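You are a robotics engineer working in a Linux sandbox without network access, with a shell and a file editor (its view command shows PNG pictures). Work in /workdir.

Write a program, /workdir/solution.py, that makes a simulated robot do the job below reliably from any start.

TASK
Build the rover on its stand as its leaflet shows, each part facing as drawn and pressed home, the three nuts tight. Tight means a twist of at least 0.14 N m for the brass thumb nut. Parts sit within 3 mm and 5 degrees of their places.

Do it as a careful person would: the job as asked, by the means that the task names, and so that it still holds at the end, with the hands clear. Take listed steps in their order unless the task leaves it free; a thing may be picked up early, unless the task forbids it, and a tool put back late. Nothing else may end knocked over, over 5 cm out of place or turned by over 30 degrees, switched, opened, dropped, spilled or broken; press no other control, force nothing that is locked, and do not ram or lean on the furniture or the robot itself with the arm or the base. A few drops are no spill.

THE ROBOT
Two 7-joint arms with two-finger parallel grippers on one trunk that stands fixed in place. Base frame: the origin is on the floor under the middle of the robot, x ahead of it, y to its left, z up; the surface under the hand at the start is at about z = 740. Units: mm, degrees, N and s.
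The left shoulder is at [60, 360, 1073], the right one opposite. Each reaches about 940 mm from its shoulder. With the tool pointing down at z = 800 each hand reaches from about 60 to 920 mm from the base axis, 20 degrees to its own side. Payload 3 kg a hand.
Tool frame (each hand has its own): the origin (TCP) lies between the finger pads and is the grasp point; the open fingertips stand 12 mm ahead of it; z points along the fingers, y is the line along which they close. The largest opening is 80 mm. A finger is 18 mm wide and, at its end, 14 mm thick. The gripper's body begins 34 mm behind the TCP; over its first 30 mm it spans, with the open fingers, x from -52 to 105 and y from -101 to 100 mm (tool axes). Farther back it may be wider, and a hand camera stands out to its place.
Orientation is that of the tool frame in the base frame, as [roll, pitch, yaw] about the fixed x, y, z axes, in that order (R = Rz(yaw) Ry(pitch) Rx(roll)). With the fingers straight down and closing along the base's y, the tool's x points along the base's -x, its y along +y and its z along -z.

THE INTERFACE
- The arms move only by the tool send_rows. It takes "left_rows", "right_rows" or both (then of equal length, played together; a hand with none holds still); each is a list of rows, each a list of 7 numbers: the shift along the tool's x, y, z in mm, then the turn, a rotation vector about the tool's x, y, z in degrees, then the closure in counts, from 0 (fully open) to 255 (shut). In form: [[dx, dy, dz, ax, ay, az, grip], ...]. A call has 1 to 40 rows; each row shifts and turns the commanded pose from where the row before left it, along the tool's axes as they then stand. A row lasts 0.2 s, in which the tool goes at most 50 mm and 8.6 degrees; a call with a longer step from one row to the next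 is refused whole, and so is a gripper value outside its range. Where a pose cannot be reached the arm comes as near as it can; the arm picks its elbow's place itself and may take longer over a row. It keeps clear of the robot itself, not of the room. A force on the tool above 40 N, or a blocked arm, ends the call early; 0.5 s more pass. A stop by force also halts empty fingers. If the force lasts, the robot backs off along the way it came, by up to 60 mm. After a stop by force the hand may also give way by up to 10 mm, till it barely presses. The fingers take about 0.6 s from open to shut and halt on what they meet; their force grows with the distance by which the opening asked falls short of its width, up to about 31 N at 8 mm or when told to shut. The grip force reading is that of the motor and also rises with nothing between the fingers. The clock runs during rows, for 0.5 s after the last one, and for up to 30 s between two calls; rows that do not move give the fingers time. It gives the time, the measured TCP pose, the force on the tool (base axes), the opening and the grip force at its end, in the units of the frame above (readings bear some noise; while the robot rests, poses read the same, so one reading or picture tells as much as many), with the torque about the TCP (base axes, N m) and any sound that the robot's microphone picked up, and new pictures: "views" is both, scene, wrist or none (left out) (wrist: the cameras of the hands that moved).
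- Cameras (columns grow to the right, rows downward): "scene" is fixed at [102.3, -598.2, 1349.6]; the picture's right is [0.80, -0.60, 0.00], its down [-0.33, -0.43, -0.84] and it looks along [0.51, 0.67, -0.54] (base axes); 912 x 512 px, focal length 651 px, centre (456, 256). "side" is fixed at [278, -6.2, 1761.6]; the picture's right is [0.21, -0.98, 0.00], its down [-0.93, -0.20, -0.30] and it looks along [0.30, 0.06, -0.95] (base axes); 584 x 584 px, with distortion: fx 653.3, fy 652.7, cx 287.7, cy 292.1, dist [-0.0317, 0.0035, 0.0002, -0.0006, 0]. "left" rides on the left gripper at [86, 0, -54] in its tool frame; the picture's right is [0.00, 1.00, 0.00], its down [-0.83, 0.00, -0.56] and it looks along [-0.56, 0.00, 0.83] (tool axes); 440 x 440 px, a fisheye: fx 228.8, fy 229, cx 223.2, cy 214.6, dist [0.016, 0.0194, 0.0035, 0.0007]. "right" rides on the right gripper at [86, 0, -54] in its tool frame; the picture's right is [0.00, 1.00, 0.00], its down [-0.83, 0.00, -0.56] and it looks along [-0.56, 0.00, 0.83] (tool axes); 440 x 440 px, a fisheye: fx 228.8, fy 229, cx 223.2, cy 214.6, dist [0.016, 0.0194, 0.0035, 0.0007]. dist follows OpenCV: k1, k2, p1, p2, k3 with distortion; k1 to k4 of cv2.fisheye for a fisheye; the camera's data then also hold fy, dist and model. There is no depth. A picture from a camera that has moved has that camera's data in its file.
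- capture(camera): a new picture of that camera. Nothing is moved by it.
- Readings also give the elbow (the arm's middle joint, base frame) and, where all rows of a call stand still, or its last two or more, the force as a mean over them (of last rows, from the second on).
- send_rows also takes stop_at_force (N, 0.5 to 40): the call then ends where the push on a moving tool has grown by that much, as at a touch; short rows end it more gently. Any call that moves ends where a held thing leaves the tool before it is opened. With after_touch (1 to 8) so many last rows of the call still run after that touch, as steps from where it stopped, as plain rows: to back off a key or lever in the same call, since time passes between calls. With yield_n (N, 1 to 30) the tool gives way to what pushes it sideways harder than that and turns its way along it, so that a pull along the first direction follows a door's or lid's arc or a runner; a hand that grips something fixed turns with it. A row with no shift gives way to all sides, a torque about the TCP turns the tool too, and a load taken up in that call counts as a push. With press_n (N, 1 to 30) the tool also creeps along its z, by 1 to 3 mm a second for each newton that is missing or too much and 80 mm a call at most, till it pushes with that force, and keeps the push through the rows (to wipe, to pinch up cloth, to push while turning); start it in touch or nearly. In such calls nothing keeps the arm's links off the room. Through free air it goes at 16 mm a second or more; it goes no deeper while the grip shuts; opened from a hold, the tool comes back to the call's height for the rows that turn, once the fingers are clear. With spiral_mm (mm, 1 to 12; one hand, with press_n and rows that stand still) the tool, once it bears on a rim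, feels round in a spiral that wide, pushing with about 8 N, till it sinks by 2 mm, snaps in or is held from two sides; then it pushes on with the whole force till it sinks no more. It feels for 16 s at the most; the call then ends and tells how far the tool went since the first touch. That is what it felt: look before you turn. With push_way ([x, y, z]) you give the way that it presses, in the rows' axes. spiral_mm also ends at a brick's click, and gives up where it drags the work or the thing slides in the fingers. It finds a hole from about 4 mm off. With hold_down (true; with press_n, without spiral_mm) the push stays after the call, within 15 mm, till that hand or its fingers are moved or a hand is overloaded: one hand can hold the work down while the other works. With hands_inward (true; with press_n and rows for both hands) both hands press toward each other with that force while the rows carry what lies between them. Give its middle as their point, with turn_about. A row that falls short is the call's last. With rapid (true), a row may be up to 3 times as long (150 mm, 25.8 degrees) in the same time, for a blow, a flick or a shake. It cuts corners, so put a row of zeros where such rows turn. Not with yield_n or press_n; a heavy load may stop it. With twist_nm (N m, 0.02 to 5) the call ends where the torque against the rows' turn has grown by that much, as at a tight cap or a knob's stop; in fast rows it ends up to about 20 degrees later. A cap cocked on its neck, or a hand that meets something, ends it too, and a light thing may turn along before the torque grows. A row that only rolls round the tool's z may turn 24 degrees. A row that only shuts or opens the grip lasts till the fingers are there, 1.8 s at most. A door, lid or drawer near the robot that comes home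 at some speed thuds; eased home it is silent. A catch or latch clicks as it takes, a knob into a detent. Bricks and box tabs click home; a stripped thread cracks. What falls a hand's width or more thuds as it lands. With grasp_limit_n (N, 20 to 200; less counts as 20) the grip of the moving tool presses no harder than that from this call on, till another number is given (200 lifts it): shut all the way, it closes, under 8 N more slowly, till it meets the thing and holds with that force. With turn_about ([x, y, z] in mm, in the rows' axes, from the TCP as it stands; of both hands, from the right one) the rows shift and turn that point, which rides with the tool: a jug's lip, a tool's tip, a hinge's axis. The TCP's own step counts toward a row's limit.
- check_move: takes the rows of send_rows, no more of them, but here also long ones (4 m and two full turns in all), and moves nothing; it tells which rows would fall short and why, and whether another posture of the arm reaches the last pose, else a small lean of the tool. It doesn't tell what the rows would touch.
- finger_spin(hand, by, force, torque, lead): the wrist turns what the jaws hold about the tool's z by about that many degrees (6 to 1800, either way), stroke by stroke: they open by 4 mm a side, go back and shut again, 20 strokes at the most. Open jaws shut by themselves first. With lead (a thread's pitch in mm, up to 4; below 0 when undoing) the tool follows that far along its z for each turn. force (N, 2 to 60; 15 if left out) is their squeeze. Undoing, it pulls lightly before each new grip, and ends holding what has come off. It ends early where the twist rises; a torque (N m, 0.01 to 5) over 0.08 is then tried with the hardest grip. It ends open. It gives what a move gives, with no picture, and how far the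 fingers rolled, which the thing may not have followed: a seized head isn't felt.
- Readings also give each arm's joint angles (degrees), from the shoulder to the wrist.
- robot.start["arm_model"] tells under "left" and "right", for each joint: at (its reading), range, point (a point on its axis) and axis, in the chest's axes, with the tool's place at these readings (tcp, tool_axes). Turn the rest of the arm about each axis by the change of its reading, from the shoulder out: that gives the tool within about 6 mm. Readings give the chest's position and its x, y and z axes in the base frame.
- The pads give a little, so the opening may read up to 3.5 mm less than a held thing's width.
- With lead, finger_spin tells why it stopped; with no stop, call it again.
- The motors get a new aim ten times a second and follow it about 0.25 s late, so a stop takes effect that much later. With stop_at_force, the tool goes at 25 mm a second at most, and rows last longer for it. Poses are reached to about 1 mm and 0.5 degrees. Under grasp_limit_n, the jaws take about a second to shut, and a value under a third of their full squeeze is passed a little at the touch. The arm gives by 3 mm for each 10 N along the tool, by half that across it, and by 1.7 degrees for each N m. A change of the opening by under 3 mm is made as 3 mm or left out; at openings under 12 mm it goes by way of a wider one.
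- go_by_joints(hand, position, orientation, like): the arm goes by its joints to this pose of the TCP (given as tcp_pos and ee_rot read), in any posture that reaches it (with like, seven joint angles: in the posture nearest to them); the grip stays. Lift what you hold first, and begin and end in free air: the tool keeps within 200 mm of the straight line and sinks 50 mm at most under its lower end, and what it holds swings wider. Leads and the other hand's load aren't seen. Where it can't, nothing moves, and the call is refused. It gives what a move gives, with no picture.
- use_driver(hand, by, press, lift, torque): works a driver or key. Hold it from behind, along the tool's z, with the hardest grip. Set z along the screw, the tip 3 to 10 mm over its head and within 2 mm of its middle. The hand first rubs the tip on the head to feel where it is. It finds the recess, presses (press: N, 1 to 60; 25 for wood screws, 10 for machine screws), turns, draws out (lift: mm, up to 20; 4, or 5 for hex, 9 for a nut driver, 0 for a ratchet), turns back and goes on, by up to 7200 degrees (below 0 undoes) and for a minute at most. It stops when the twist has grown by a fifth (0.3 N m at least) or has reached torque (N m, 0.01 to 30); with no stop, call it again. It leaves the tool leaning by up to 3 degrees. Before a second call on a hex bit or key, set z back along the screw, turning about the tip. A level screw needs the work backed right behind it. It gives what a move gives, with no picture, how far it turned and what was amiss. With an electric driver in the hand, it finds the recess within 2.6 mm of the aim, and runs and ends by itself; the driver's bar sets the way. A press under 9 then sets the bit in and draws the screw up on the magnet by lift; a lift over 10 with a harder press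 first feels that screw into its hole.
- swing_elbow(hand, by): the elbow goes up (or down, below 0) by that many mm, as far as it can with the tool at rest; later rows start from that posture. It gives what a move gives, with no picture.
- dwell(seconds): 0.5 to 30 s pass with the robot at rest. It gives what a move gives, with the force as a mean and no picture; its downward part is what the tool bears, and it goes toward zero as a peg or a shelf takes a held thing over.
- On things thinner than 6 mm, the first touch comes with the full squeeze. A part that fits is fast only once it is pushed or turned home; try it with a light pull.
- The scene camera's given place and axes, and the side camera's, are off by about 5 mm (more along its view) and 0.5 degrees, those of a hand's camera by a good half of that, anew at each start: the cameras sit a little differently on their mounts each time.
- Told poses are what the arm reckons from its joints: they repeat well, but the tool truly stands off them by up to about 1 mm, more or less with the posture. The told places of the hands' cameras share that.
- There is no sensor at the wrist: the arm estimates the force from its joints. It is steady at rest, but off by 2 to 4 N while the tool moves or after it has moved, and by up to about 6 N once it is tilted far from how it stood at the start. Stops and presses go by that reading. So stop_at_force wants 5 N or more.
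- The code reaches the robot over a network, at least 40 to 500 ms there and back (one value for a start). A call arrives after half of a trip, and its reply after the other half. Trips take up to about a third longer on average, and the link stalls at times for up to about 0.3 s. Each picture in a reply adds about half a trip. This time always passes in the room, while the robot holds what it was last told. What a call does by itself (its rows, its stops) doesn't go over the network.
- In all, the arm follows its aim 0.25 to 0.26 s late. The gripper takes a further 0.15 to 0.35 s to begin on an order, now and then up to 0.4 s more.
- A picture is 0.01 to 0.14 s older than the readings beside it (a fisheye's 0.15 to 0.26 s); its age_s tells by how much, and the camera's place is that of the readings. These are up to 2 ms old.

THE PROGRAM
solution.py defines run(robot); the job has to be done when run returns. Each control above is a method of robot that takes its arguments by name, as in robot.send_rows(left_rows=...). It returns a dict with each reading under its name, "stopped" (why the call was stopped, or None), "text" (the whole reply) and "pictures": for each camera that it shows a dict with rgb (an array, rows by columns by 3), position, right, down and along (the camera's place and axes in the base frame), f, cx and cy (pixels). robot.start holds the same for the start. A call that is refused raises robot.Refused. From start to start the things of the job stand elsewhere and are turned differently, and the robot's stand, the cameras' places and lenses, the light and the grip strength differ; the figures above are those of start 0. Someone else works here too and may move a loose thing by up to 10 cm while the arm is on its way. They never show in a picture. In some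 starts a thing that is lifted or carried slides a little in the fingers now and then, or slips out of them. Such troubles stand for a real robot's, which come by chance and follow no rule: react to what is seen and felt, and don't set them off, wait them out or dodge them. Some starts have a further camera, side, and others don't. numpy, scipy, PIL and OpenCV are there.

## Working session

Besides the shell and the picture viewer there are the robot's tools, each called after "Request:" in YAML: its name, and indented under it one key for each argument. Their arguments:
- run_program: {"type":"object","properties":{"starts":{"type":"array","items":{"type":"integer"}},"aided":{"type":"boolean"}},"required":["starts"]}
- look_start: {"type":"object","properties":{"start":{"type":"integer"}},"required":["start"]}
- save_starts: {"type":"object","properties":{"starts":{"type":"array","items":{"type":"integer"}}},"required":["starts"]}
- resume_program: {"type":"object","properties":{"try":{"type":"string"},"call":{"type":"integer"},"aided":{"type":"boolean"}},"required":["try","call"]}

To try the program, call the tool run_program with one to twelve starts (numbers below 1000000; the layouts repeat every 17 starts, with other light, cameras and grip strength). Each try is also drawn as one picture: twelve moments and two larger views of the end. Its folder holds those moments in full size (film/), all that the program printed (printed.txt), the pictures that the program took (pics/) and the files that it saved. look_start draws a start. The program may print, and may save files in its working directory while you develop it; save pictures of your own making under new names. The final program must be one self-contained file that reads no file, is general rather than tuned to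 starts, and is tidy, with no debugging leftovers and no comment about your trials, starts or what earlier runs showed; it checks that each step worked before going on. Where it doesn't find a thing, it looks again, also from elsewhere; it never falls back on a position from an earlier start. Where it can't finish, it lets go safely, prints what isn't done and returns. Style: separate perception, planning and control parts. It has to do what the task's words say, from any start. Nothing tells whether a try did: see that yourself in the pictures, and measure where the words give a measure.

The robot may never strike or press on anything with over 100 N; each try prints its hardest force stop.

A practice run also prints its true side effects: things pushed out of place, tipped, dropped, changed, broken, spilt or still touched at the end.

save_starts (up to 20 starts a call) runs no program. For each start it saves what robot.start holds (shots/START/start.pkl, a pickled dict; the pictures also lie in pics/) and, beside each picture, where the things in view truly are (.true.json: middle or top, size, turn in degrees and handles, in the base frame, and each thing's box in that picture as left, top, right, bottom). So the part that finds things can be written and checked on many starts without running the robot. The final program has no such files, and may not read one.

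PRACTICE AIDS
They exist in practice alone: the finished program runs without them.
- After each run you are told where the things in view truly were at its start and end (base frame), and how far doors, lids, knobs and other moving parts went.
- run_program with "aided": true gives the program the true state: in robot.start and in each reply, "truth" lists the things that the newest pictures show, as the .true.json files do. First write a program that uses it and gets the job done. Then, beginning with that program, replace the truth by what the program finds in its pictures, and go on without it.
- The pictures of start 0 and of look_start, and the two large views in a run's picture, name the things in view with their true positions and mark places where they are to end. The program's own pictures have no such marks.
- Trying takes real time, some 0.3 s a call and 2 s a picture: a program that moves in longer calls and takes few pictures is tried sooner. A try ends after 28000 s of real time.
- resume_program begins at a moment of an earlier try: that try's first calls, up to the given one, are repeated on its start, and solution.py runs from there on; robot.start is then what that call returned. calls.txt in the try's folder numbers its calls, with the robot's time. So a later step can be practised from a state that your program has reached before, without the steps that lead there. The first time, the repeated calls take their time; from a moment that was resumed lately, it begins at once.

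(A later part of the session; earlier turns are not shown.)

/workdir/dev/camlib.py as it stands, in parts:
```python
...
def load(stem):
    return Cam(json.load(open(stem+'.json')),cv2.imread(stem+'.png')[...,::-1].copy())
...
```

```bash
cd /workdir; cat src/h_job.py
```

```text
# ----------------------------------------------------------------------------
# Control: the job
# ----------------------------------------------------------------------------


class Builder:
    ATTEMPTS = 20
    THREAD_PITCH, TIGHT = 1.25, 0.14

    def __init__(self, robot):
        self.robot = robot
        self.arms = {side: Arm(robot, side) for side in ("left", "right")}
        _CAMS.update({side: arm.camera for side, arm in self.arms.items()})  #dev
        self.work, self.shunned, self.last_seen, self.thread, self.trouble = None, [], {}, 0.0, ""
        self.chance, self.jolted = np.random.default_rng(0), False

    # Moving about

    def planner(self, without=(), fitted=None):
        relief = Relief(self.work.bench, self.work.scene(without, fitted))
        return Planner({side: arm.linkage for side, arm in self.arms.items()}, relief, self.shunned)

    def use(self, side):
        """One arm, with the other out of its way."""
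        for arm in self.arms.values():
            if arm.side != side or arm.askew():
                self.park(arm)
        self.arms[side].parked = False
        return self.arms[side]

    def park(self, arm):
        if not arm.parked:
            self.travel(arm, tool_pose((430, -arm.linkage.sense * 600, 1030), 180 - arm.linkage.sense * 25))
            arm.straighten()
            arm.parked = True
        return True

    def legs(self, arm, goal):
        if self.work is None:
            return [arm.linkage.sweep(arm.aim, goal, arm.joints[6])]
        points = [HAND_POINTS, finger_points(round(max(arm.width, arm.opening)))]
        points += [carry(arm.load.pose, cloud(arm.load.kind, 4))] if arm.load else []
        return self.planner().route(arm.side, arm.aim, goal, arm.joints[6], np.vstack(points))

    def travel(self, arm, goal):
        for _ in range(3):
            if all(arm.move(*leg, step=45 if len(leg) > 1 else 30) for leg in self.legs(arm, goal)):
                if apart(arm.aim, arm.pose)[0] > 1.3:
                    arm.settle(goal, 1.3)
                return
            if length(arm.force) > 12:
                arm.rise(30)
                break
        raise Setback("the arm fell short")

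    def look(self, side, point, yaw=180, tilt=15, ahead=190):
        """A list with a sight of a point, or with none where the arm can't get one."""
        relief = self.work and self.planner().relief
        for pose in self.arms[side].linkage.vantages(np.asarray(point, float), yaw, tilt, ahead):
            if not relief or relief.room(carry(pose, HAND_POINTS) - 15 * UP, 10) == 10:
                arm = self.use(side)
                self.attempt(self.travel, arm, pose)
                return [Sight(arm.view())]
        return []

    def nearer_side(self, point):
        return min(self.arms, key=lambda side: length(point - self.arms[side].linkage.shoulder) + 40 * self.arms[side].parked)

    def sides(self):
        """Both arms' names, the one at work first."""
        return sorted(self.arms, key=lambda side: self.arms[side].parked)

    # Finding things

    def sweep_bench(self, side, middle):
        """Sights of one arm's side of the bench."""
        sense, spots = -self.arms[side].linkage.sense, ((-30, 100, 290), (60, 190, 190), (-140, 170, 190))
        return sum((self.look(side, (middle[0] + x, middle[1] + sense * y, BENCH_TOP), ahead=ahead) for x, y, ahead in spots), [])

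    def look_for_chassis(self):
        for side, (x, y) in itertools.product(self.arms, ((650, 100), (650, 0), (560, 260))):
            spot = x, -self.arms[side].linkage.sense * y, BENCH_TOP
            for sight in self.look(side, spot, ahead=290):
                guess = find_chassis(sight, spot)
                if guess is not None:
                    return guess
        raise Setback("the chassis isn't found")

    def survey(self):
        guess, sights, close = self.look_for_chassis(), [], []
        for side in self.sides():
            sense, wide = self.arms[side].linkage.sense, self.sweep_bench(side, guess[:3, 3])
            ways = (180 + sense * 90, 0), (180, 0), (180 - sense * 90, 20)
            around = sum((self.look(side, guess[:3, 3], yaw, tilt, 115) for yaw, tilt in ways), [])
            sights, close = sights + wide + around, close + wide[:1] + around
        self.work = Workplace(sights, close, guess)
        log('chassis', six(self.work.chassis), 'stand', six(self.work.stand), [arm.camera.mount for arm in self.arms.values()], self.work.agreement)  #dev
        if self.work.agreement < 0.5:
            raise Setback("the pictures of the chassis don't agree")
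        self.work.take_stock(sights, 350)
        if any(self.work.missing(step.kind) for step in STEPS):
            self.work.take_stock(self.sights_of_bench(), 440)
        return True

    def sights_of_bench(self):
        middle, sights = self.work.stand[:3, 3] + np.r_[self.chance.uniform(-30, 30, 2), 0], []
        for side in self.sides():
            sense = -self.arms[side].linkage.sense
            sights += self.sweep_bench(side, middle)
            for x, y, yaw in (-140, 20, 180), (20, 100, 180 - sense * 70), (-30, 300, 180):
                sights += self.look(side, (middle[0] + x, middle[1] + sense * y, BENCH_TOP), yaw, 10, 150)
        return sights

    def sights_around(self, point, ahead):
        side, yaws = self.nearer_side(point), np.array([180, 110, 250]) + self.chance.uniform(-15, 15)
        sights = sum((self.look(side, point, yaw, 10, ahead) for yaw in yaws), [])
        for sight in sights:
            self.work.bench.trim(sight)
        return sights

    def discover(self, kind, sights, middle, reach):
        """The best match for a part within reach of a point, and the sights that show it.  A doubtful one gets a closer look."""
        find = self.work.search(sights, kind, middle, reach)
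        if 0.4 < find.score < self.work.SURE:
            sights = self.sights_around(find.centre, 90)
            find = self.work.search(sights, kind, find.centre, 40, find)
        log('discover', kind, find.score, find.centre, 'up', find.pose[2, :3].round(2).tolist(), 'yaw', heading(find.pose[:3, 0]), 'fallen', find.fallen)  #dev
        [keep('discover', sight.view, [(SHAPES[kind], find.pose)]) for sight in sights[-3:]]  #dev
        return find, sights

    def look_for(self, kind):
        """Search where a part was last seen and, unless it is clearly there, all over the bench."""
        work, matches = self.work, []
        if kind in self.last_seen:
            spot = np.r_[self.last_seen.pop(kind)[:2], BENCH_TOP]
            matches.append(self.discover(kind, self.sights_around(spot, 170), spot, 190))
        if not any(find.score > work.CLEAR for find, _ in matches):
            matches.append(self.discover(kind, self.sights_of_bench(), work.stand[:3, 3], 450))
        find, sights = max(matches, key=lambda match: match[0].score)
        if find.score > work.LIKE + 0.06 * find.fallen:
            return work.add(find, sights)
        work.impostors = [(name, pose) for name, pose in work.impostors if name != kind]
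        return None

    def lose(self, find, suspect=False):
        """Forget a part's place.  A suspect that never matched well is taken for something else."""
        self.work.loose.remove(find)
        self.last_seen[find.kind] = find.centre
        if suspect and find.score < 0.7 and not find.fallen:
            self.work.impostors.append((find.kind, find.pose))

    def check_neighbours(self, arm, find):
        view = arm.view()
        sight = Sight(view)
        for other in self.work.loose[:]:
            near = other is not find and apart(other.pose, find.pose)[0] < 200
            if near and sight.worth(SHAPES[other.kind], other.pose) > 0 and not self.work.confirm(other, view):
                self.lose(other)

    def check_stock(self):
        """Look the bench over again for loose parts that have left their places."""
        sights = self.sights_of_bench()
        for find in self.work.loose[:]:
            seen = settled(sights, find.kind, [find.pose])
            log('check stock', find.kind, seen.score, apart(seen.pose, find.pose)[0])  #dev
            if seen.score < self.work.LIKE or apart(seen.pose, find.pose)[0] > 5:
                self.lose(find)

    # Taking, carrying and setting down

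    def ways(self, step):
        """The further poses that the tool takes at a seat, as changes in the base frame."""
        if step.kind == "nut":
            return [spun(np.eye(4), self.work.seat(step)[:3, 3], angle) for angle in (-30, -60)]
        return [shift(*-self.work.way(step) * (step.entry + 8))] if step.kind == "wheel" else []

    def choose(self, step):
        """A loose part, its transfer, and whether that leads straight to the step's seat.  A fallen part comes first."""
        for find in self.work.loose:
            if find.fallen:
                picks = self.planner().picks(find.kind, find.pose)
                return find, self.planner([find]).righting(find.kind, picks, self.chance.integers(360)), False
        options, seat, ways = [], self.work.seat(step), self.ways(step)
        for find in sorted(self.work.finds(step.kind), key=merit, reverse=True):
            doubt, planner = 20 * max(0.0, 0.72 - find.score), self.planner([find])
            limit = min([cost for cost, *_ in options], default=math.inf) - doubt
            transfer = planner.transfer(step.kind, find.pose, seat, ways, limit)
            options.append((transfer.cost + doubt, find, transfer, planner))
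        _, find, transfer, planner = min(options, key=first)
        if transfer.cost > (12 if step.kind == "wheel" else 3):
            relay = planner.relay(step.kind, find.pose, seat, ways, transfer.cost - 2)
            if relay.cost < math.inf:
                return find, relay, False
        return find, transfer, True

    def take(self, find, transfer):
        """Look at a loose part, close the fingers on it, and check the hold."""
        arm, grasp, pick, planned = self.use(transfer.side), transfer.grasp, transfer.pick, find.pose
        log('take', find.kind, find.pose[:3, 3], transfer.side, f'cost {transfer.cost:.1f} tilt {grasp.tilt} rough {grasp.rough} width {grasp.width:.1f} pick {pick.cost:.1f} open {pick.opening:.0f} place {transfer.place.cost:.1f}', np.round(arm.linkage.posture(pick.tool)), np.round(arm.linkage.posture(transfer.place.tool)))  #dev
        arm.opening = pick.opening
        self.travel(arm, raised(pick.tool, Planner.LOOK_HEIGHT))
        view = arm.view()
        if not self.work.confirm(find, view) and (not find.fallen or Sight(view).worth(SHAPES[find.kind], find.pose) > 0):
            self.shunned += [pick.tool] if find.fallen else []
            self.lose(find, True)
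            raise Setback("the part isn't where it was")
        change, (distance, angle) = find.pose @ inverse(planned), apart(planned, find.pose)
        if distance > 5 or angle > 6:
            raise Setback("the part has moved")
        tool = change @ pick.tool
        arm.move(raised(tool, 42), step=8)
        if not arm.feel(tool, 5) and apart(arm.pose, tool)[0] > 3:
            self.shunned.append(tool)
            arm.rise()
            self.check_neighbours(arm, find)
            raise Setback("something is in the way of the hand")
        seen = self.work.sighting(find, arm.view(), 2)
        if seen.score < 0.45 or apart(seen.pose, find.pose)[0] > 5.5:
            self.shunned.append(tool)
            arm.rise()
            raise Setback("the part isn't between the fingers")
        arm.jaws(0, 2)
        least, most = (-math.inf, 5) if grasp.rough else (-2.8, 1.2)
        if arm.empty or not least < arm.width - grasp.width < most:
            self.shunned.append(tool)
            self.lose(find, arm.empty)
            arm.let_go(pick.opening)
            arm.rise()
            self.check_neighbours(arm, find)
            raise Setback("the fingers didn't close on the part")
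        x, _, z = (inverse(arm.pose) @ change @ pick.part @ grasp.pose)[:3, 3]
        load = Load(find.kind, grasp, find.pose, shift(x, 0, z) @ inverse(grasp.pose), arm.view())
        keep('taken', load.view, [(SHAPES[load.kind], load.view.tool @ load.pose)])  #dev
        self.work.loose.remove(find)
        arm.load = load
        arm.rise(35)
        return arm

    def check_hold(self, arm):
        """See whether the load has slid in the fingers, and by how much."""
        load, view = arm.load, arm.view()
        slide, score = slide_between(load.view, view, SHAPES[load.kind], load.pose_as_taken)
        load.pose = slide @ load.pose_as_taken
        log('  slide', six(shift(z=-7) @ slide @ shift(z=7))[[0, 2, 4]], 'score', score, 'width', view.width, load.view.width); keep('hover', view, [(SHAPES[load.kind], view.tool @ load.pose)])  #dev
        if score < 0.18 or abs(view.width - load.view.width) > 2.5:
            raise Setback("the part sits badly in the fingers")

    def set_down(self, arm, hold):
        """Lower the load till it rests, let go, and see how it lies."""
        find = Find(arm.load.kind, hold.part, 1.0)
        self.travel(arm, raised(hold.tool, 30))
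        arm.feel(raised(hold.tool, -6), 4)
        arm.let_go(max(hold.opening, arm.width + 6))
        self.last_seen[find.kind] = find.centre
        arm.rise(80)
        self.look_for(find.kind)

    def put_aside(self, arm):
        """Set the load down where there is room, however it sits in the fingers."""
        load, planner = arm.load, self.planner()
        grasp = Grasp(inverse(load.pose), arm.width + 1, rough=True)
        stops = [load.origin] if load.kind == "wheel" else [load.origin] + sum(planner.stops(load.kind), [])
        hold = min((planner.hold(arm.side, grasp, lookalikes(load.kind, stop), planner.PICK_GAPS) for stop in stops), key=price)
        if hold.cost == math.inf:
            hold = Hold(0, load.origin, load.origin @ load.grasp.pose, arm.width + 10)
        self.set_down(arm, hold)

    def move_away(self, find):
        """Take a loose part to a free spot from which it can be fitted later."""
        step = [step for step in STEPS if step.kind == find.kind][-1]
        relay = self.planner([find]).relay(find.kind, find.pose, self.work.seat(step))
        log('move away', find.kind, relay.cost)  #dev
        if relay.cost < math.inf:
            self.set_down(self.take(find, relay), relay.place)
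        return relay.cost < math.inf

    def clear_the_way(self):
        """Move those parts now that the growing rover would hem in."""
        turns = {step.kind: index for index, step in enumerate(STEPS) if step.kind not in ("battery", "wheel")}
        for find in self.work.loose[:]:
            if find in self.work.loose and find.kind in turns and apart(find.pose, self.work.stand)[0] < 200:
                if not self.planner([find], STEPS[:turns[find.kind]]).picks(find.kind, find.pose, 7):
                    self.attempt(self.move_away, find)
                    self.empty_hands()

    def unblock(self, find):
        """Move a neighbour that keeps the hand from a part; failing that, have the part looked at afresh."""
        others = [other for other in self.work.loose if other is not find and other.kind != "wheel"]
        for other in sorted(others, key=lambda other: apart(other.pose, find.pose)[0])[:3]:
            if self.planner([find, other]).picks(find.kind, find.pose) and self.move_away(other):
                return
        self.lose(find, True)

    # Fitting parts

    def depth(self, arm, step):
        """How far the load still is from its seat, along the way that it goes in."""
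        seat, load = (carry(pose, centre_of_mass(step.kind)) for pose in (self.work.seat(step), arm.pose @ arm.load.pose))
        return (seat - load) @ self.work.way(step)

    def offer(self, arm, step, place):
        """Bring the load just before its seat, allowing for how it sits in the fingers."""
        way, hover = self.work.way(step), step.entry + (8 if step.kind == "wheel" else 14)
        goal = place.part @ inverse(arm.load.pose)
        if apart(arm.aim, goal)[0] > hover + 6 or apart(arm.aim, goal)[1] > 5:
            self.travel(arm, moved(goal, -way * hover))
        self.check_hold(arm)
        distance, angle = apart(arm.load.pose, arm.load.pose_as_taken)
        if step.kind in MODULES and (distance > 2.5 or angle > 4):
            raise Setback("the part is no longer held firmly enough to go in straight")
        goal = place.part @ inverse(arm.load.pose)
        if max(apart(goal, place.tool)) > 3:
            grasp, planner = Grasp(inverse(arm.load.pose), arm.load.grasp.width), self.planner()
            hold = planner.hold(arm.side, grasp, lookalikes(step.kind, self.work.seat(step)), planner.RELEASE_GAPS, self.ways(step))
            log('  replanned hold', hold.cost, place.cost)  #dev
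            if hold.cost > place.cost + 3:
                raise Setback("the part has slid too far in the fingers")
            place, goal = hold, hold.tool
            if max(apart(arm.aim, moved(goal, -way * hover))) > 10:
                self.travel(arm, moved(goal, -way * hover))
        arm.move(moved(goal, -way * hover))
        if not arm.feel(moved(goal, -way * (step.entry + 3)), 4) and self.depth(arm, step) > step.entry + 4.5:
            arm.move(moved(goal, -way * hover), step=6)
            raise Setback("something is in the way of the part")
        arm.settle(moved(goal, -way * (step.entry + 3)))
        return place

    def enter(self, arm, step):
        """Feel the load into its socket or onto its stud, and press it home.  Tells whether it is there."""
        way = self.work.way(step)
        for _ in range(2):
            arm.feel(moved(arm.aim, way * (self.depth(arm, step) + 3)))
            log('  felt', step.name, self.depth(arm, step))  #dev
            if self.depth(arm, step) > step.inside - 0.5 and not arm.snapped:
                arm.spiral(way, 14 if step.snaps else 8, 3.5)
                log('  spiral', step.name, self.depth(arm, step), 'lateral', six(inverse(self.work.seat(step)) @ arm.pose @ arm.load.pose)[:3], arm.snapped)  #dev
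            depth = self.depth(arm, step)
            if step.snaps and (depth < step.inside + 1.2 or arm.snapped):
                arm.push(way, (14, 20, 24, 28, 31, 31))
                log('  pressed', step.name, self.depth(arm, step), arm.snapped)  #dev
                return arm.snapped
            if depth < step.inside or depth > step.entry - 3:
                return depth < step.inside
        return False

    def insert(self, arm, step, place):
        arm.snapped, way = False, self.work.way(step)
        for _ in range(3):
            place = self.offer(arm, step, place)
            if self.enter(arm, step):
                break
            if not arm.feel(moved(arm.aim, way * (self.depth(arm, step) - step.entry - 8)), 4) and self.depth(arm, step) < 1.5:
                break
        else:
            self.jolted = True
            raise Setback("the part doesn't go in")
        if step.kind == "nut":
            self.thread = step.entry
            arm.move(raised(arm.aim, -1.5))
            arm.circle((arm.pose @ arm.load.pose)[:3, 3], 60)
        arm.let_go(place.opening)
        self.work.fitted.append(step)
        if step.kind == "wheel":
            self.jolted = True
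            arm.move(moved(arm.aim, -way * (step.entry + 8)), step=7)
        arm.rise()

    def fit(self, step):
        """Take a part to its seat, or at least one stage nearer."""
        for kind in list(self.last_seen):
            if self.work.missing(kind) > 0:
                self.look_for(kind)
        if not self.work.finds(step.kind):
            self.look_for(step.kind)
        if not self.work.finds(step.kind):
            raise Setback("the part isn't found")
        find, transfer, direct = self.choose(step)
        if transfer.cost == math.inf:
            self.unblock(find)
            raise Setback("there is no way to take the part")
        arm = self.take(find, transfer)
        if direct:
            self.insert(arm, step, transfer.place)
        else:
            self.set_down(arm, transfer.place)

    def reseat(self):
        """Where the rover rides on the stand's tabs, ease it back in, holding it by the part that was fitted last."""
        work, self.jolted = self.work, False
        for step in work.fitted[-1:] * 4:
            pose = work.rover_pose(self.sights_around(work.chassis[:3, 3], 130))
            if leaning("chassis", pose) < 1.25:
                return
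            grip = self.planner(fitted=work.fitted[:-1]).grip(grasps(step.kind), lookalikes(step.kind, work.seat(step)))
            log('reseat', step.name, grip.cost)  #dev
            if grip.cost == math.inf:
                return
            arm, home, downhill = self.use(grip.side), grip.pick.tool, unit(across(pose[:3, 2], UP))
            tool, arm.opening = pose @ inverse(work.chassis) @ home, grip.pick.opening
            self.travel(arm, raised(tool, 40))
            if arm.feel(tool, 4):
                arm.jaws(0, 2)
                slide = across(work.chassis[:3, 3] - pose[:3, 3], UP) + 1.5 * downhill
                arm.move(moved(tool, slide), moved(home, downhill - UP), home, step=1, rest=1)
                arm.let_go(grip.pick.opening)
            arm.rise()

    def check_seat(self, step, within):
        """How far a fitted part is seen from its seat, if at all.  One that turns up elsewhere counts as loose again."""
        work, side, seat = self.work, self.sides()[0], self.work.seat(step)[:3, 3]
        error = work.at_seat(self.arms[side].view(), step)
        for yaw in 180, 120, 240:
            if error is None or length(error) > within:
                errors = [work.at_seat(sight.view, step) for sight in self.look(self.nearer_side(seat), seat, yaw, ahead=110)]
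                error = min((other for other in [error] + errors if other is not None), key=length, default=None)
        if error is None or (step.lies_loose and length(error) > within):
            work.fitted.remove(step)
            self.last_seen[step.kind] = seat
            find = self.attempt(self.look_for, step.kind)
            if find:
                if work.strays(find, step):
                    raise Setback("the part didn't stay in its place")
                work.loose.remove(find)
            work.fitted.append(step)
        return error

    def level(self, step):
        """Where a part leans in its socket, press on its top with the shut fingers."""
        seat, clearance = self.work.seat(step), 4
        for _ in range(3):
            if self.work.lean(self.sights_around(seat[:3, 3], 110), step) < 2.5:
                return
            press = self.planner().grip(presses(step.kind), raised(seat, clearance)[None], ((0, 0),))
            log('press', press.cost, press.side, press.grasp and six(press.grasp.pose))  #dev
            if press.cost == math.inf:
                break
            arm, tool = self.use(press.side), press.pick.tool
            arm.opening = 0
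            self.travel(arm, raised(tool, 32))
            arm.settle(raised(tool, 26))
            if not arm.feel(raised(tool, -2 * clearance), 4) and apart(arm.pose, tool)[0] < clearance + 2:
                arm.snapped = False
                arm.push(-UP, (14, 22))
            log('  bore at', arm.pose[2, 3] - tool[2, 3] + clearance)  #dev
            arm.rise()
            arm.jaws(50)
        raise Setback("the part leans in its socket")

    def tighten(self, step):
        """Run a nut down stroke by stroke, and on till it has borne the twist asked for several times running."""
        centre = self.work.seat(step)[:3, 3]
        stroke = self.planner().stroke(centre)
        if stroke.cost == math.inf:
            raise Setback("there is no way to turn the nut")
        log('stroke', stroke.cost, stroke.side, stroke.grasp.tilt, stroke.start, stroke.arc)  #dev
        arm, grasp, firm = self.use(stroke.side), stroke.grasp, 0
        start = shift(*centre) @ turn(z=stroke.start) @ grasp.pose

        def swing(angle, sink=0.0):
            if grasp.tilt:
                arm.circle(centre, angle, sink)
            else:
                arm.move(raised(arm.aim, -sink / 2))
                arm.roll(angle)

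        def height():
            return np.clip(self.thread - 0.7, 0, None)

        arm.opening = grasp.width + 6
        self.travel(arm, raised(start, height() + 25))
        free, self.thread = arm.feel(raised(start, height()), 4), max(self.thread, 0)
        while free and self.thread > -6:
            arm.settle(raised(start, height()), 0.6)
            arm.jaws(0)
            if abs(arm.width - grasp.width + 1) > 2:
                break
            if self.thread <= 0:
                firm = 0 if arm.circle(centre, 40, 0.3, twist_nm=self.TIGHT) else firm + 1
                log('  twist test', firm)  #dev
            turned, arc = wrap(heading(start[:3, 1]) - heading(arm.aim[:3, 1])), min(stroke.arc, 90) if firm else stroke.arc
            before, self.thread = height(), self.thread - self.THREAD_PITCH * arc / 360
            swing(max(arc - turned, 5), before - height() + 0.3)
            held = arm.torque[2]  #dev
            arm.let_go(grasp.width + 6)
            log('  twist', held - arm.torque[2], 'thread', self.thread)  #dev
            swing(-arc)
            if firm >= 3 and (grasp.tilt or arm.spin_tight(self.TIGHT + 0.01, self.THREAD_PITCH)):
                arm.rise()
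                return
        arm.let_go(grasp.width + 6)
        arm.rise()
        raise Setback("the nut doesn't get tight")

    def finish(self, step):
        """Check a fitted part; do up a nut, and press level what leans."""
        if step.kind == "nut":
            self.check_seat(step, step.entry + 2)
            self.tighten(step)
        within = 2 if step.kind == "deck" else 3
        error = self.check_seat(step, within)
        if error is None or length(error) > within:
            self.thread, self.jolted = 0.0 if error is None else error[2], True
            raise Setback("the part isn't seen in its place")
        if step.kind in TOPS:
            self.level(step)
        return True

    # The whole job

    def attempt(self, action, *arguments):
        """What an action gives, or None after a setback, a refused call or a fit that has no solution."""
        try:
            return action(*arguments)
        except (Setback, self.robot.Refused, ValueError, cv2.error) as setback:
            isinstance(setback, Setback) or print(__import__('traceback').format_exc())  #dev
            log('SETBACK', setback); print(f'setback [{_LOG[1]}]', getattr(arguments[-1] if arguments else 0, 'name', ''), setback)  #dev
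            self.trouble = str(setback)
            return None

    def empty_hands(self):
        for arm in self.arms.values():
            for _ in range(3):
                if arm.load and not arm.empty:
                    self.attempt(self.put_aside, arm)
            if arm.load:
                self.last_seen[arm.load.kind], arm.load = arm.pose[:3, 3], None
                if not arm.empty:
                    arm.feel(placed(arm.aim, np.r_[arm.aim[:2, 3], BENCH_TOP]), 5)
                    arm.let_go(arm.width + 10)
                    arm.rise()

    def do(self, step):
        """Whether a step has been done and checked."""
        checks = 3 if step.kind == "nut" else 2
        for count in range(self.ATTEMPTS):
            self.empty_hands()
            if self.jolted:
                self.attempt(self.reseat)
            if step not in self.work.fitted:
                if count % 5 == 4:
                    self.attempt(self.check_stock)
                self.attempt(self.fit, step)
            elif self.attempt(self.finish, step):
                return True
            elif step in self.work.fitted:
                checks -= 1
                if not checks:
                    break
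        return False

    def build(self):
        if any(self.attempt(self.survey) for _ in range(2)):
            self.clear_the_way()
            for step in STEPS:
                log('=====', step.name)  #dev
                if not self.do(step):
                    if step not in self.work.fitted:
                        break
                    print(f"Not sure of the {step.name}: {self.trouble}.")
                log('DONE', step.name, True)  #dev
        left = [step.name for step in STEPS if self.work is None or step not in self.work.fitted]
        if left:
            print(f"Not done: {', '.join(left)} ({self.trouble}).")
        self.empty_hands()
        for side in self.sides():
            self.attempt(self.park, self.arms[side])


def run(robot):
    Builder(robot).build()
```

```bash
cd /workdir; cat > dev/lastpics.py <<'E'
import sys,glob,os,cv2,numpy as np,json
run=sys.argv[1]; n=int(sys.argv[2]) if len(sys.argv)>2 else 2
ds=sorted(glob.glob(f'runs/{run}_start*'))
for part in range(0,len(ds),6):
    cols=[]
    for d in ds[part:part+6]:
        ps=sorted(glob.glob(d+'/pics/*.png'),key=lambda p:int(os.path.basename(p).split('_')[0]))[-n:]
        ims=[]
        for p in ps:
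            im=cv2.imread(p)[80:400,60:380].copy()
            cv2.putText(im,d[-3:]+' '+os.path.basename(p)[:-4],(3,14),0,0.5,(0,255,255),1)
            ims.append(im)
        cols.append(np.vstack(ims))
    cv2.imwrite(f'/tmp/last_{run}_{part//6}.png',np.hstack(cols))
E
python3 dev/lastpics.py 024 3
```

```text
(no output)
```

View /tmp/last_024_0.png

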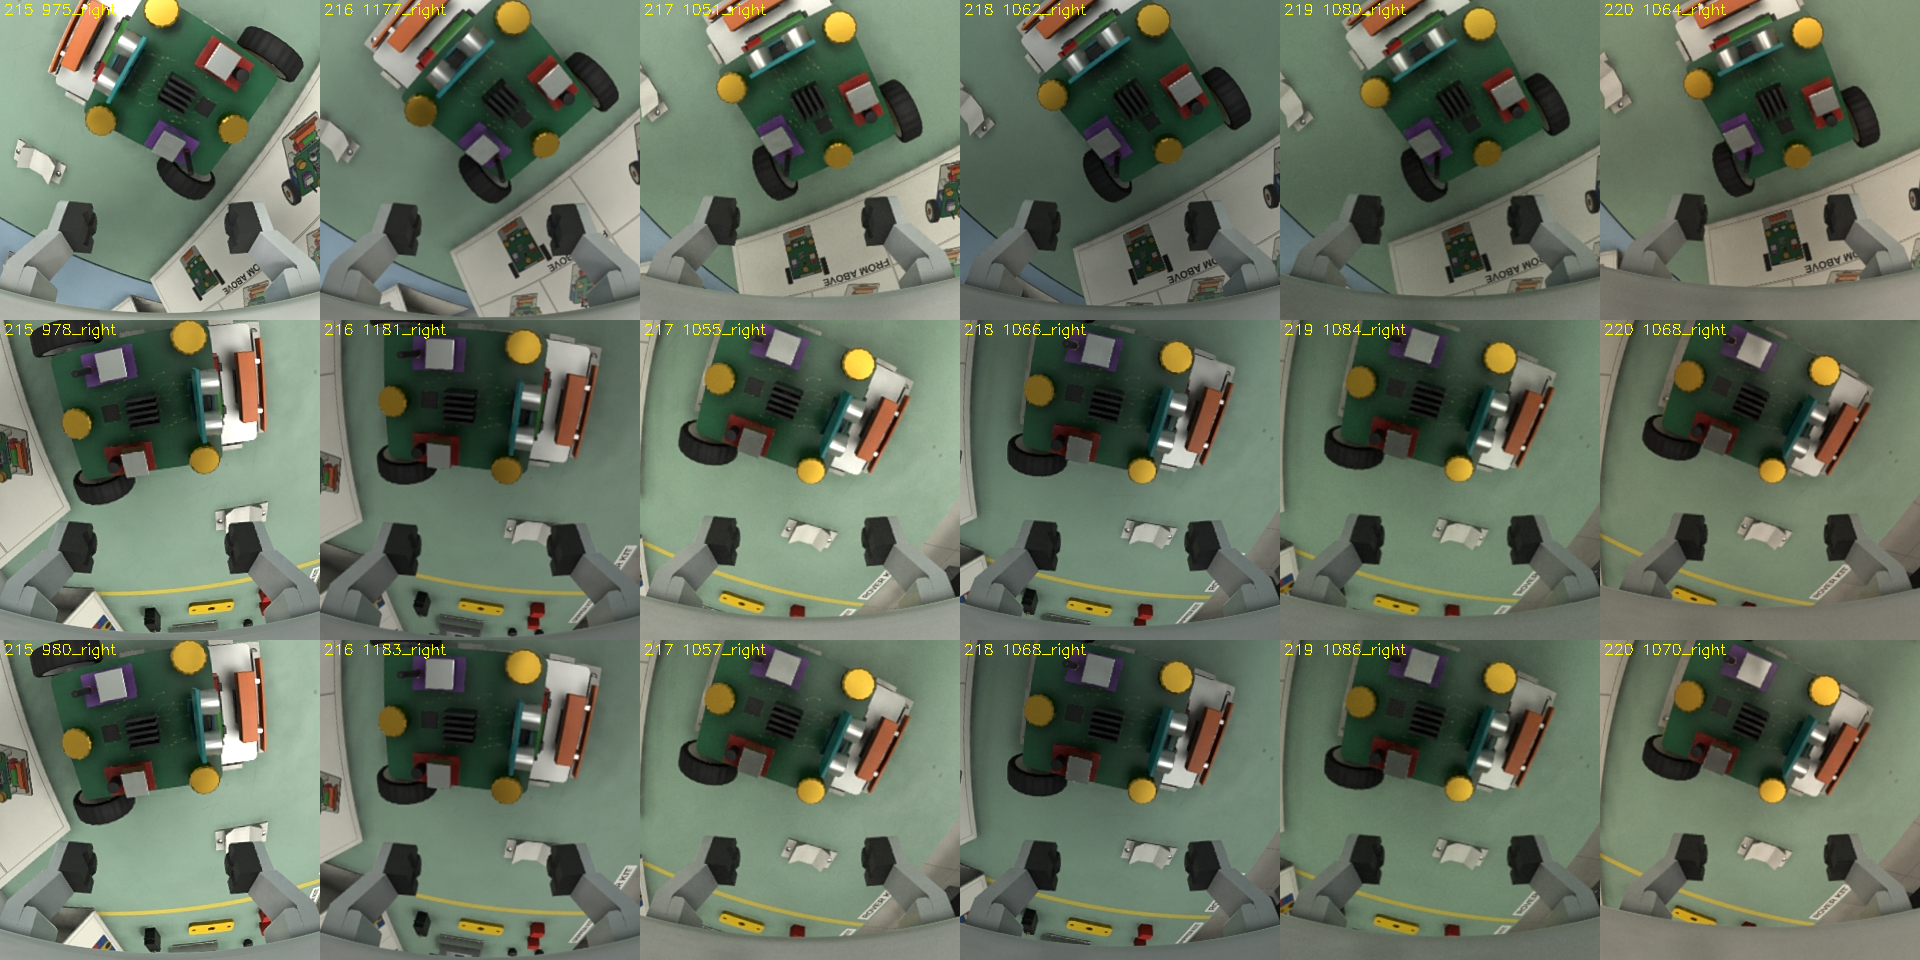

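View /tmp/last_024_1.png

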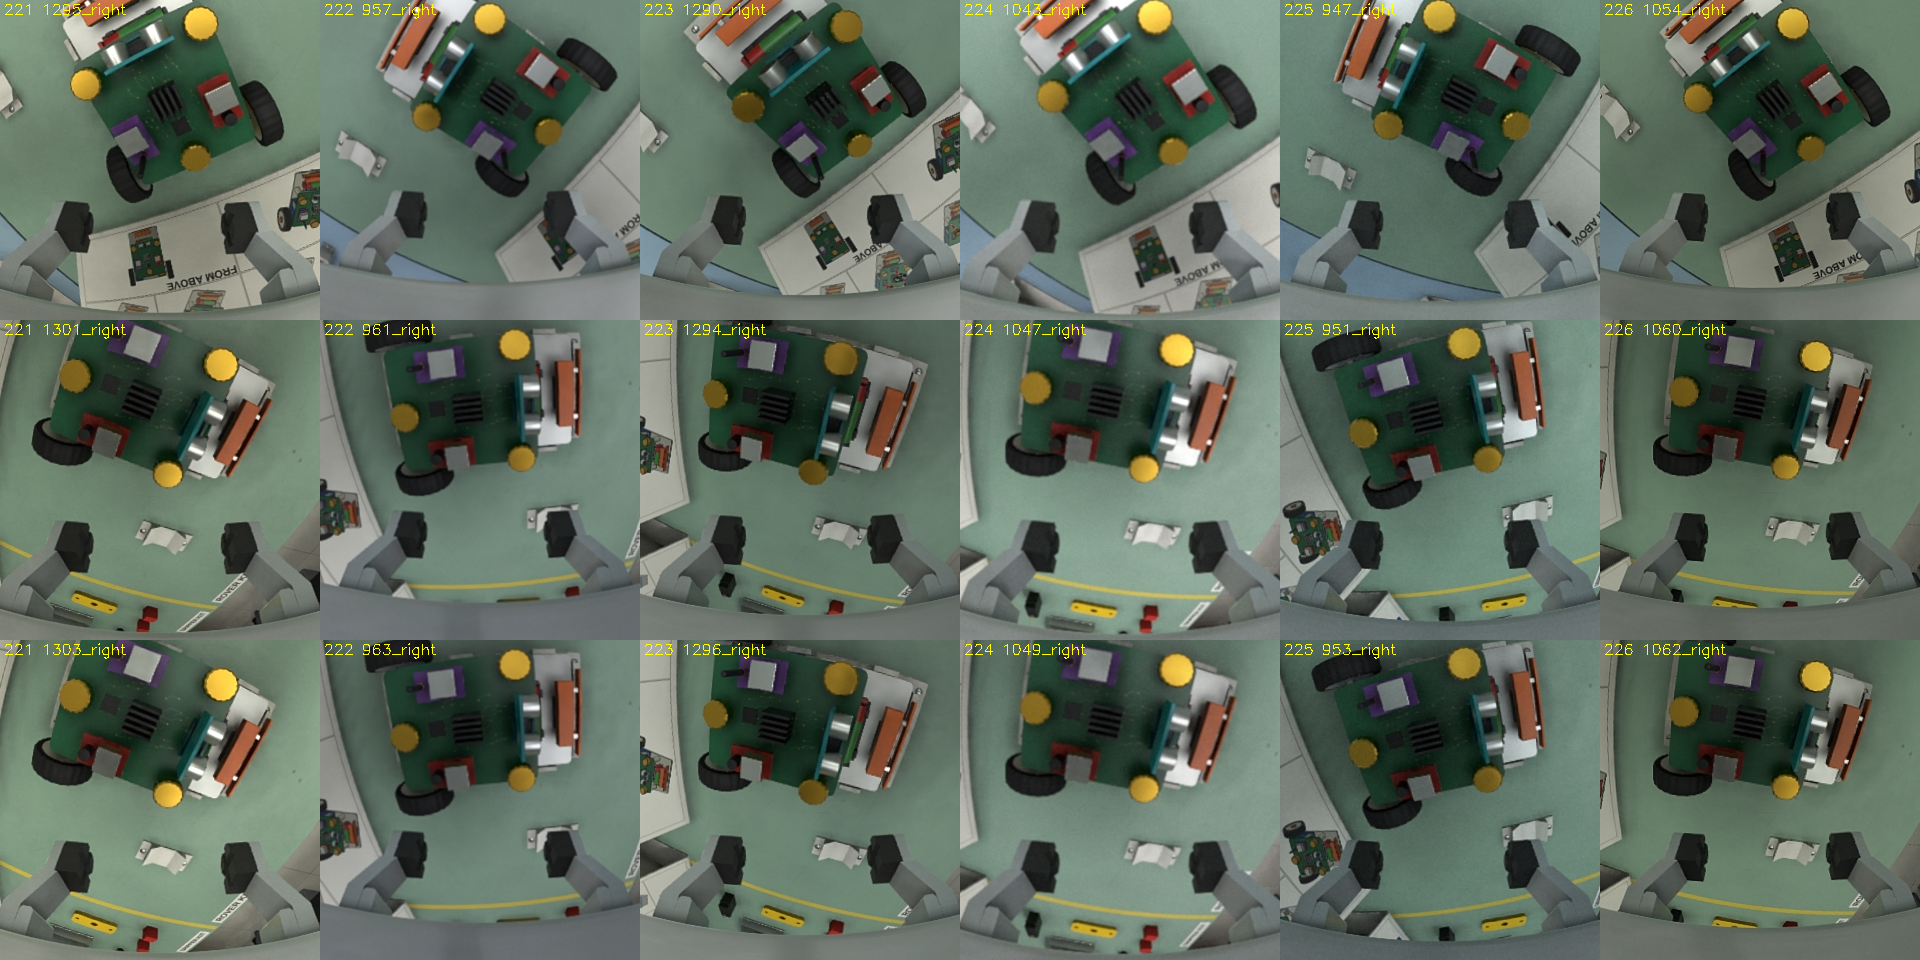

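```bash
cd /workdir; grep -n "wheel" src/b_shapes.py src/e_work.py src/f_plan.py | head -40; sed -n '/^def wheel/,/^def /p' src/b_shapes.py; cat runs/024_start215/pics/980_right.json
```

```text
src/b_shapes.py:125:def wheel_shape():
src/b_shapes.py:126:    """The wheel's origin is its centre; the hub faces -y."""
src/b_shapes.py:132:    """The cradle has the frame of the wheel that stands in it."""
src/b_shapes.py:154:    "nut": nut_shape(), "sensor": sensor_shape(), "wheel": wheel_shape(), "cradle": cradle_shape(),
src/b_shapes.py:155:    "cradled wheel": wheel_shape() + cradle_shape(),
src/b_shapes.py:158:ROUND = {"battery": 1, "wheel": 1, "sleeve": 2, "nut": 2}
src/b_shapes.py:269:    Step("left wheel", "wheel", shift(64, 62.5, 11.5) @ turn(z=180), 12, 6, True, (0, -1, 0)),
src/b_shapes.py:270:    Step("right wheel", "wheel", shift(64, -62.5, 11.5), 12, 6, True, (0, 1, 0))]
src/b_shapes.py:285:    "wheel": [((0, -2, 0), 90, 55.6, (6.5, 4)), ((0, -5, 0), 90, 55.6, (5, 2.5))]}
src/e_work.py:7:    return shift(z=BENCH_TOP + CRADLE_HEIGHT * (kind == "wheel"))
src/e_work.py:19:    """A wheel's pose, turned round if its hub is seen on the other face."""
src/e_work.py:59:    BIG_TO_SMALL = "deck", "bumper", "yellow motor", "blue motor", "wheel", "battery", "sensor", "radio", "driver", "nut", "sleeve"
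src/e_work.py:110:            count, shape = self.missing(kind), "cradled wheel" if kind == "wheel" else kind
src/e_work.py:117:                    self.cradles += [find.pose] if kind == "wheel" else []
src/e_work.py:134:        sides = rests(kind)[:1 if kind == "deck" else None] + [starting_pose(kind)] * (kind == "wheel")
src/e_work.py:149:        if find.kind == "wheel":
src/e_work.py:163:        seen = Find(find.kind, hub_outward([sight], pose) if find.kind == "wheel" else pose, sight.likeness(shape, pose, others))
src/f_plan.py:301:        offsets = self.OFFSETS[:1 if kind == "wheel" else None]
def wheel_shape():
    """The wheel's origin is its centre; the hub faces -y."""
    return [rod("black", 27.8, 0, about(0, 17.6), 0), rod("white", 20.8, 0, about(0, 18), 0),
            rod("orange", 7, 0, (-9.8, 0), 0), rod("hole", 1.2, 0, (0, 9.1), 0)]


def cradle_shape():
{"position": [674.4, -103.9, 962.2], "right": [-0.9874, 0.158, 0.0012], "down": [0.1445, 0.8997, 0.412], "along": [0.064, 0.4069, -0.9112], "f": 228.8, "cx": 223.2, "cy": 214.6, "fy": 229.0, "dist": [0.016, 0.0194, 0.0035, 0.0007], "model": "fisheye", "age_s": 0.197}
```

```bash
cd /workdir; cat > dev/hubs.py <<'E'
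import sys,glob,os,cv2,numpy as np,json
run=sys.argv[1]
chassis=eval(sys.argv[2])
def project(j,p):
    d=np.array(p)-j['position']; v=np.array([d@j['right'],d@j['down'],d@j['along']])
    if v[2]<10: return None
    K=np.array([[j['f'],0,j['cx']],[0,j['fy'],j['cy']],[0,0,1.]])
    return cv2.fisheye.projectPoints(v.reshape(1,1,3),np.zeros(3),np.zeros(3),K,np.array(j['dist'],float))[0].ravel()
cols=[]
for s,(cx,cy) in chassis.items():
    d=f'runs/{run}_start{s}'
    ps=sorted(glob.glob(d+'/pics/*.json'),key=lambda p:int(os.path.basename(p).split('_')[0]))
    col=[]
    for sense in (1,-1):
        best=None
        c=np.array([cx+64,cy+sense*72,781.])
        for p in ps[-16:]:
            j=json.load(open(p))
            if j.get('model')!='fisheye': continue
            uv=project(j,c)
            if uv is None or np.hypot(uv[0]-223,uv[1]-214)>200 or uv[1]>330: continue
            v=np.array(j['position'])-c; q=sense*v[1]/np.linalg.norm(v)
            if best is None or q>best[0]: best=(q,p,uv)
        q,p,uv=best
        im=cv2.getRectSubPix(cv2.imread(p[:-5]+'.png'),(80,80),tuple(map(float,uv)))
        im=cv2.resize(im,None,fx=2,fy=2,interpolation=cv2.INTER_CUBIC)
        cv2.putText(im,f'{s} {"L" if sense>0 else "R"} {q:.2f}',(3,14),0,0.45,(0,255,255),1)
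        col.append(im)
    cols.append(np.vstack(col))
cv2.imwrite('/tmp/hubs.png',np.hstack(cols))
E
python3 dev/hubs.py 024 "{215:(680,-70),216:(780,-70),217:(680,30),218:(680,-70),219:(680,-70),220:(680,30),221:(680,30),222:(680,-20),223:(780,-20),224:(730,-70),225:(680,-120),226:(730,-70)}"
```

```text
(no output)
```

View /tmp/hubs.png

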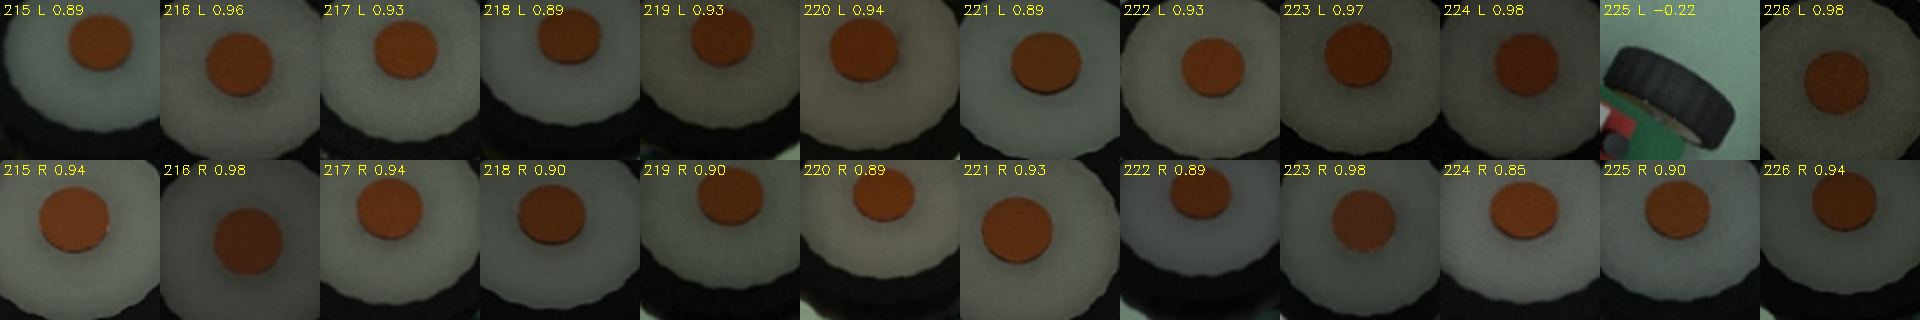

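```bash
cd /workdir; python3 - <<'E'
import glob,os,cv2,numpy as np
d='runs/024_start225'
ps=sorted(glob.glob(d+'/pics/*.png'),key=lambda p:int(os.path.basename(p).split('_')[0]))[-20:]
ims=[]
for p in ps:
    im=cv2.resize(cv2.imread(p),(330,330),interpolation=cv2.INTER_AREA); cv2.putText(im,os.path.basename(p)[:-4],(3,14),0,0.5,(0,255,255),1); ims.append(im)
cv2.imwrite('/tmp/m.png',np.vstack([np.hstack(ims[i:i+5]) for i in range(0,20,5)]))
E
```

```text
(no output)
```

View /tmp/m.png

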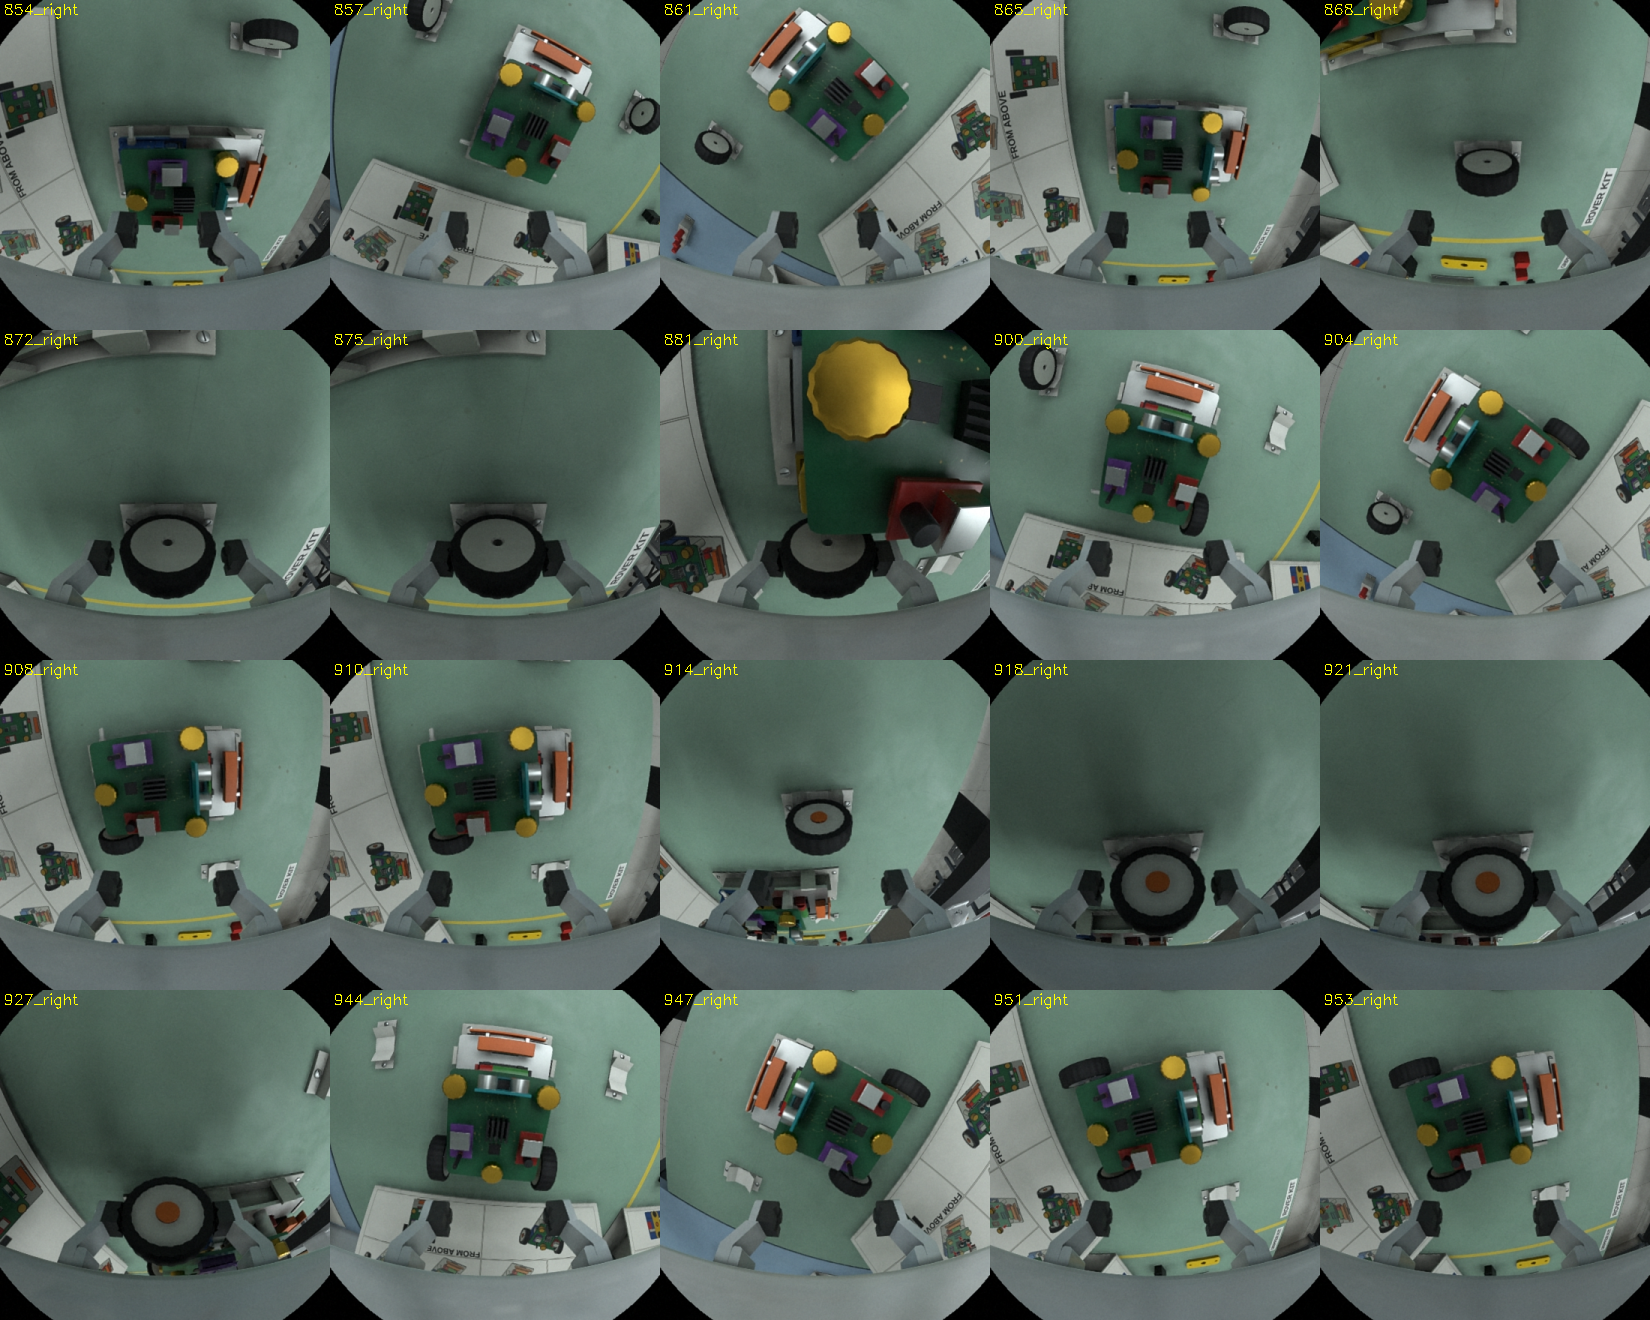

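```bash
cd /workdir; cat > dev/takes.py <<'E'
import sys,glob,os,cv2,numpy as np,json
run=sys.argv[1]
def tcp(j):
    R=np.array([j['right'],j['down'],j['along']]).T
    C=np.array([[0,1,0],[-.83,0,-.56],[-.56,0,.83]]).T
    T=R@np.linalg.inv(C)
    return np.array(j['position'])-T@[86,0,-54]
def takes(d):
    ps=sorted(glob.glob(d+'/pics/*.json'),key=lambda p:int(os.path.basename(p).split('_')[0]))
    ps=[p for p in ps if 'left' in p or 'right' in p]
    T=[tcp(json.load(open(p))) for p in ps]
    return [(ps[i],T[i],ps[i+1],T[i+1]) for i in range(1,len(ps)-1) if np.linalg.norm(T[i]-T[i-1])<4 and T[i][2]<800]
if __name__=='__main__':
    for d in sorted(glob.glob(f'runs/{run}_start*')):
        tk=takes(d); print(d,len(tk))
        ims=[]
        for p,t,q,u in tk:
            col=[]
            for f in p,q:
                im=cv2.resize(cv2.imread(f[:-5]+'.png')[170:400,105:335],(80,80),interpolation=cv2.INTER_AREA); col.append(im)
            col=np.vstack(col); cv2.putText(col,os.path.basename(p)[:-5].replace('_','')[:5],(1,9),0,0.35,(0,255,255),1); ims.append(col)
        ims+=[np.zeros_like(ims[0])]*(25-len(ims))
        row=np.hstack(ims[:25]); cv2.putText(row,d[-3:],(1,155),0,0.5,(255,255,0),2)
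        cv2.imwrite(f'/tmp/takes_{d[-3:]}.png',row)
    ds=sorted(glob.glob(f'runs/{run}_start*'))
    for k in range(0,len(ds),6):
        cv2.imwrite(f'/tmp/takes_{k//6}.png',np.vstack([cv2.imread(f'/tmp/takes_{d[-3:]}.png') for d in ds[k:k+6]]))
E
python3 dev/takes.py 024
```

```text
runs/024_start215 17
runs/024_start216 20
runs/024_start217 18
runs/024_start218 19
runs/024_start219 18
runs/024_start220 17
runs/024_start221 26
runs/024_start222 17
runs/024_start223 22
runs/024_start224 19
runs/024_start225 17
runs/024_start226 18
```

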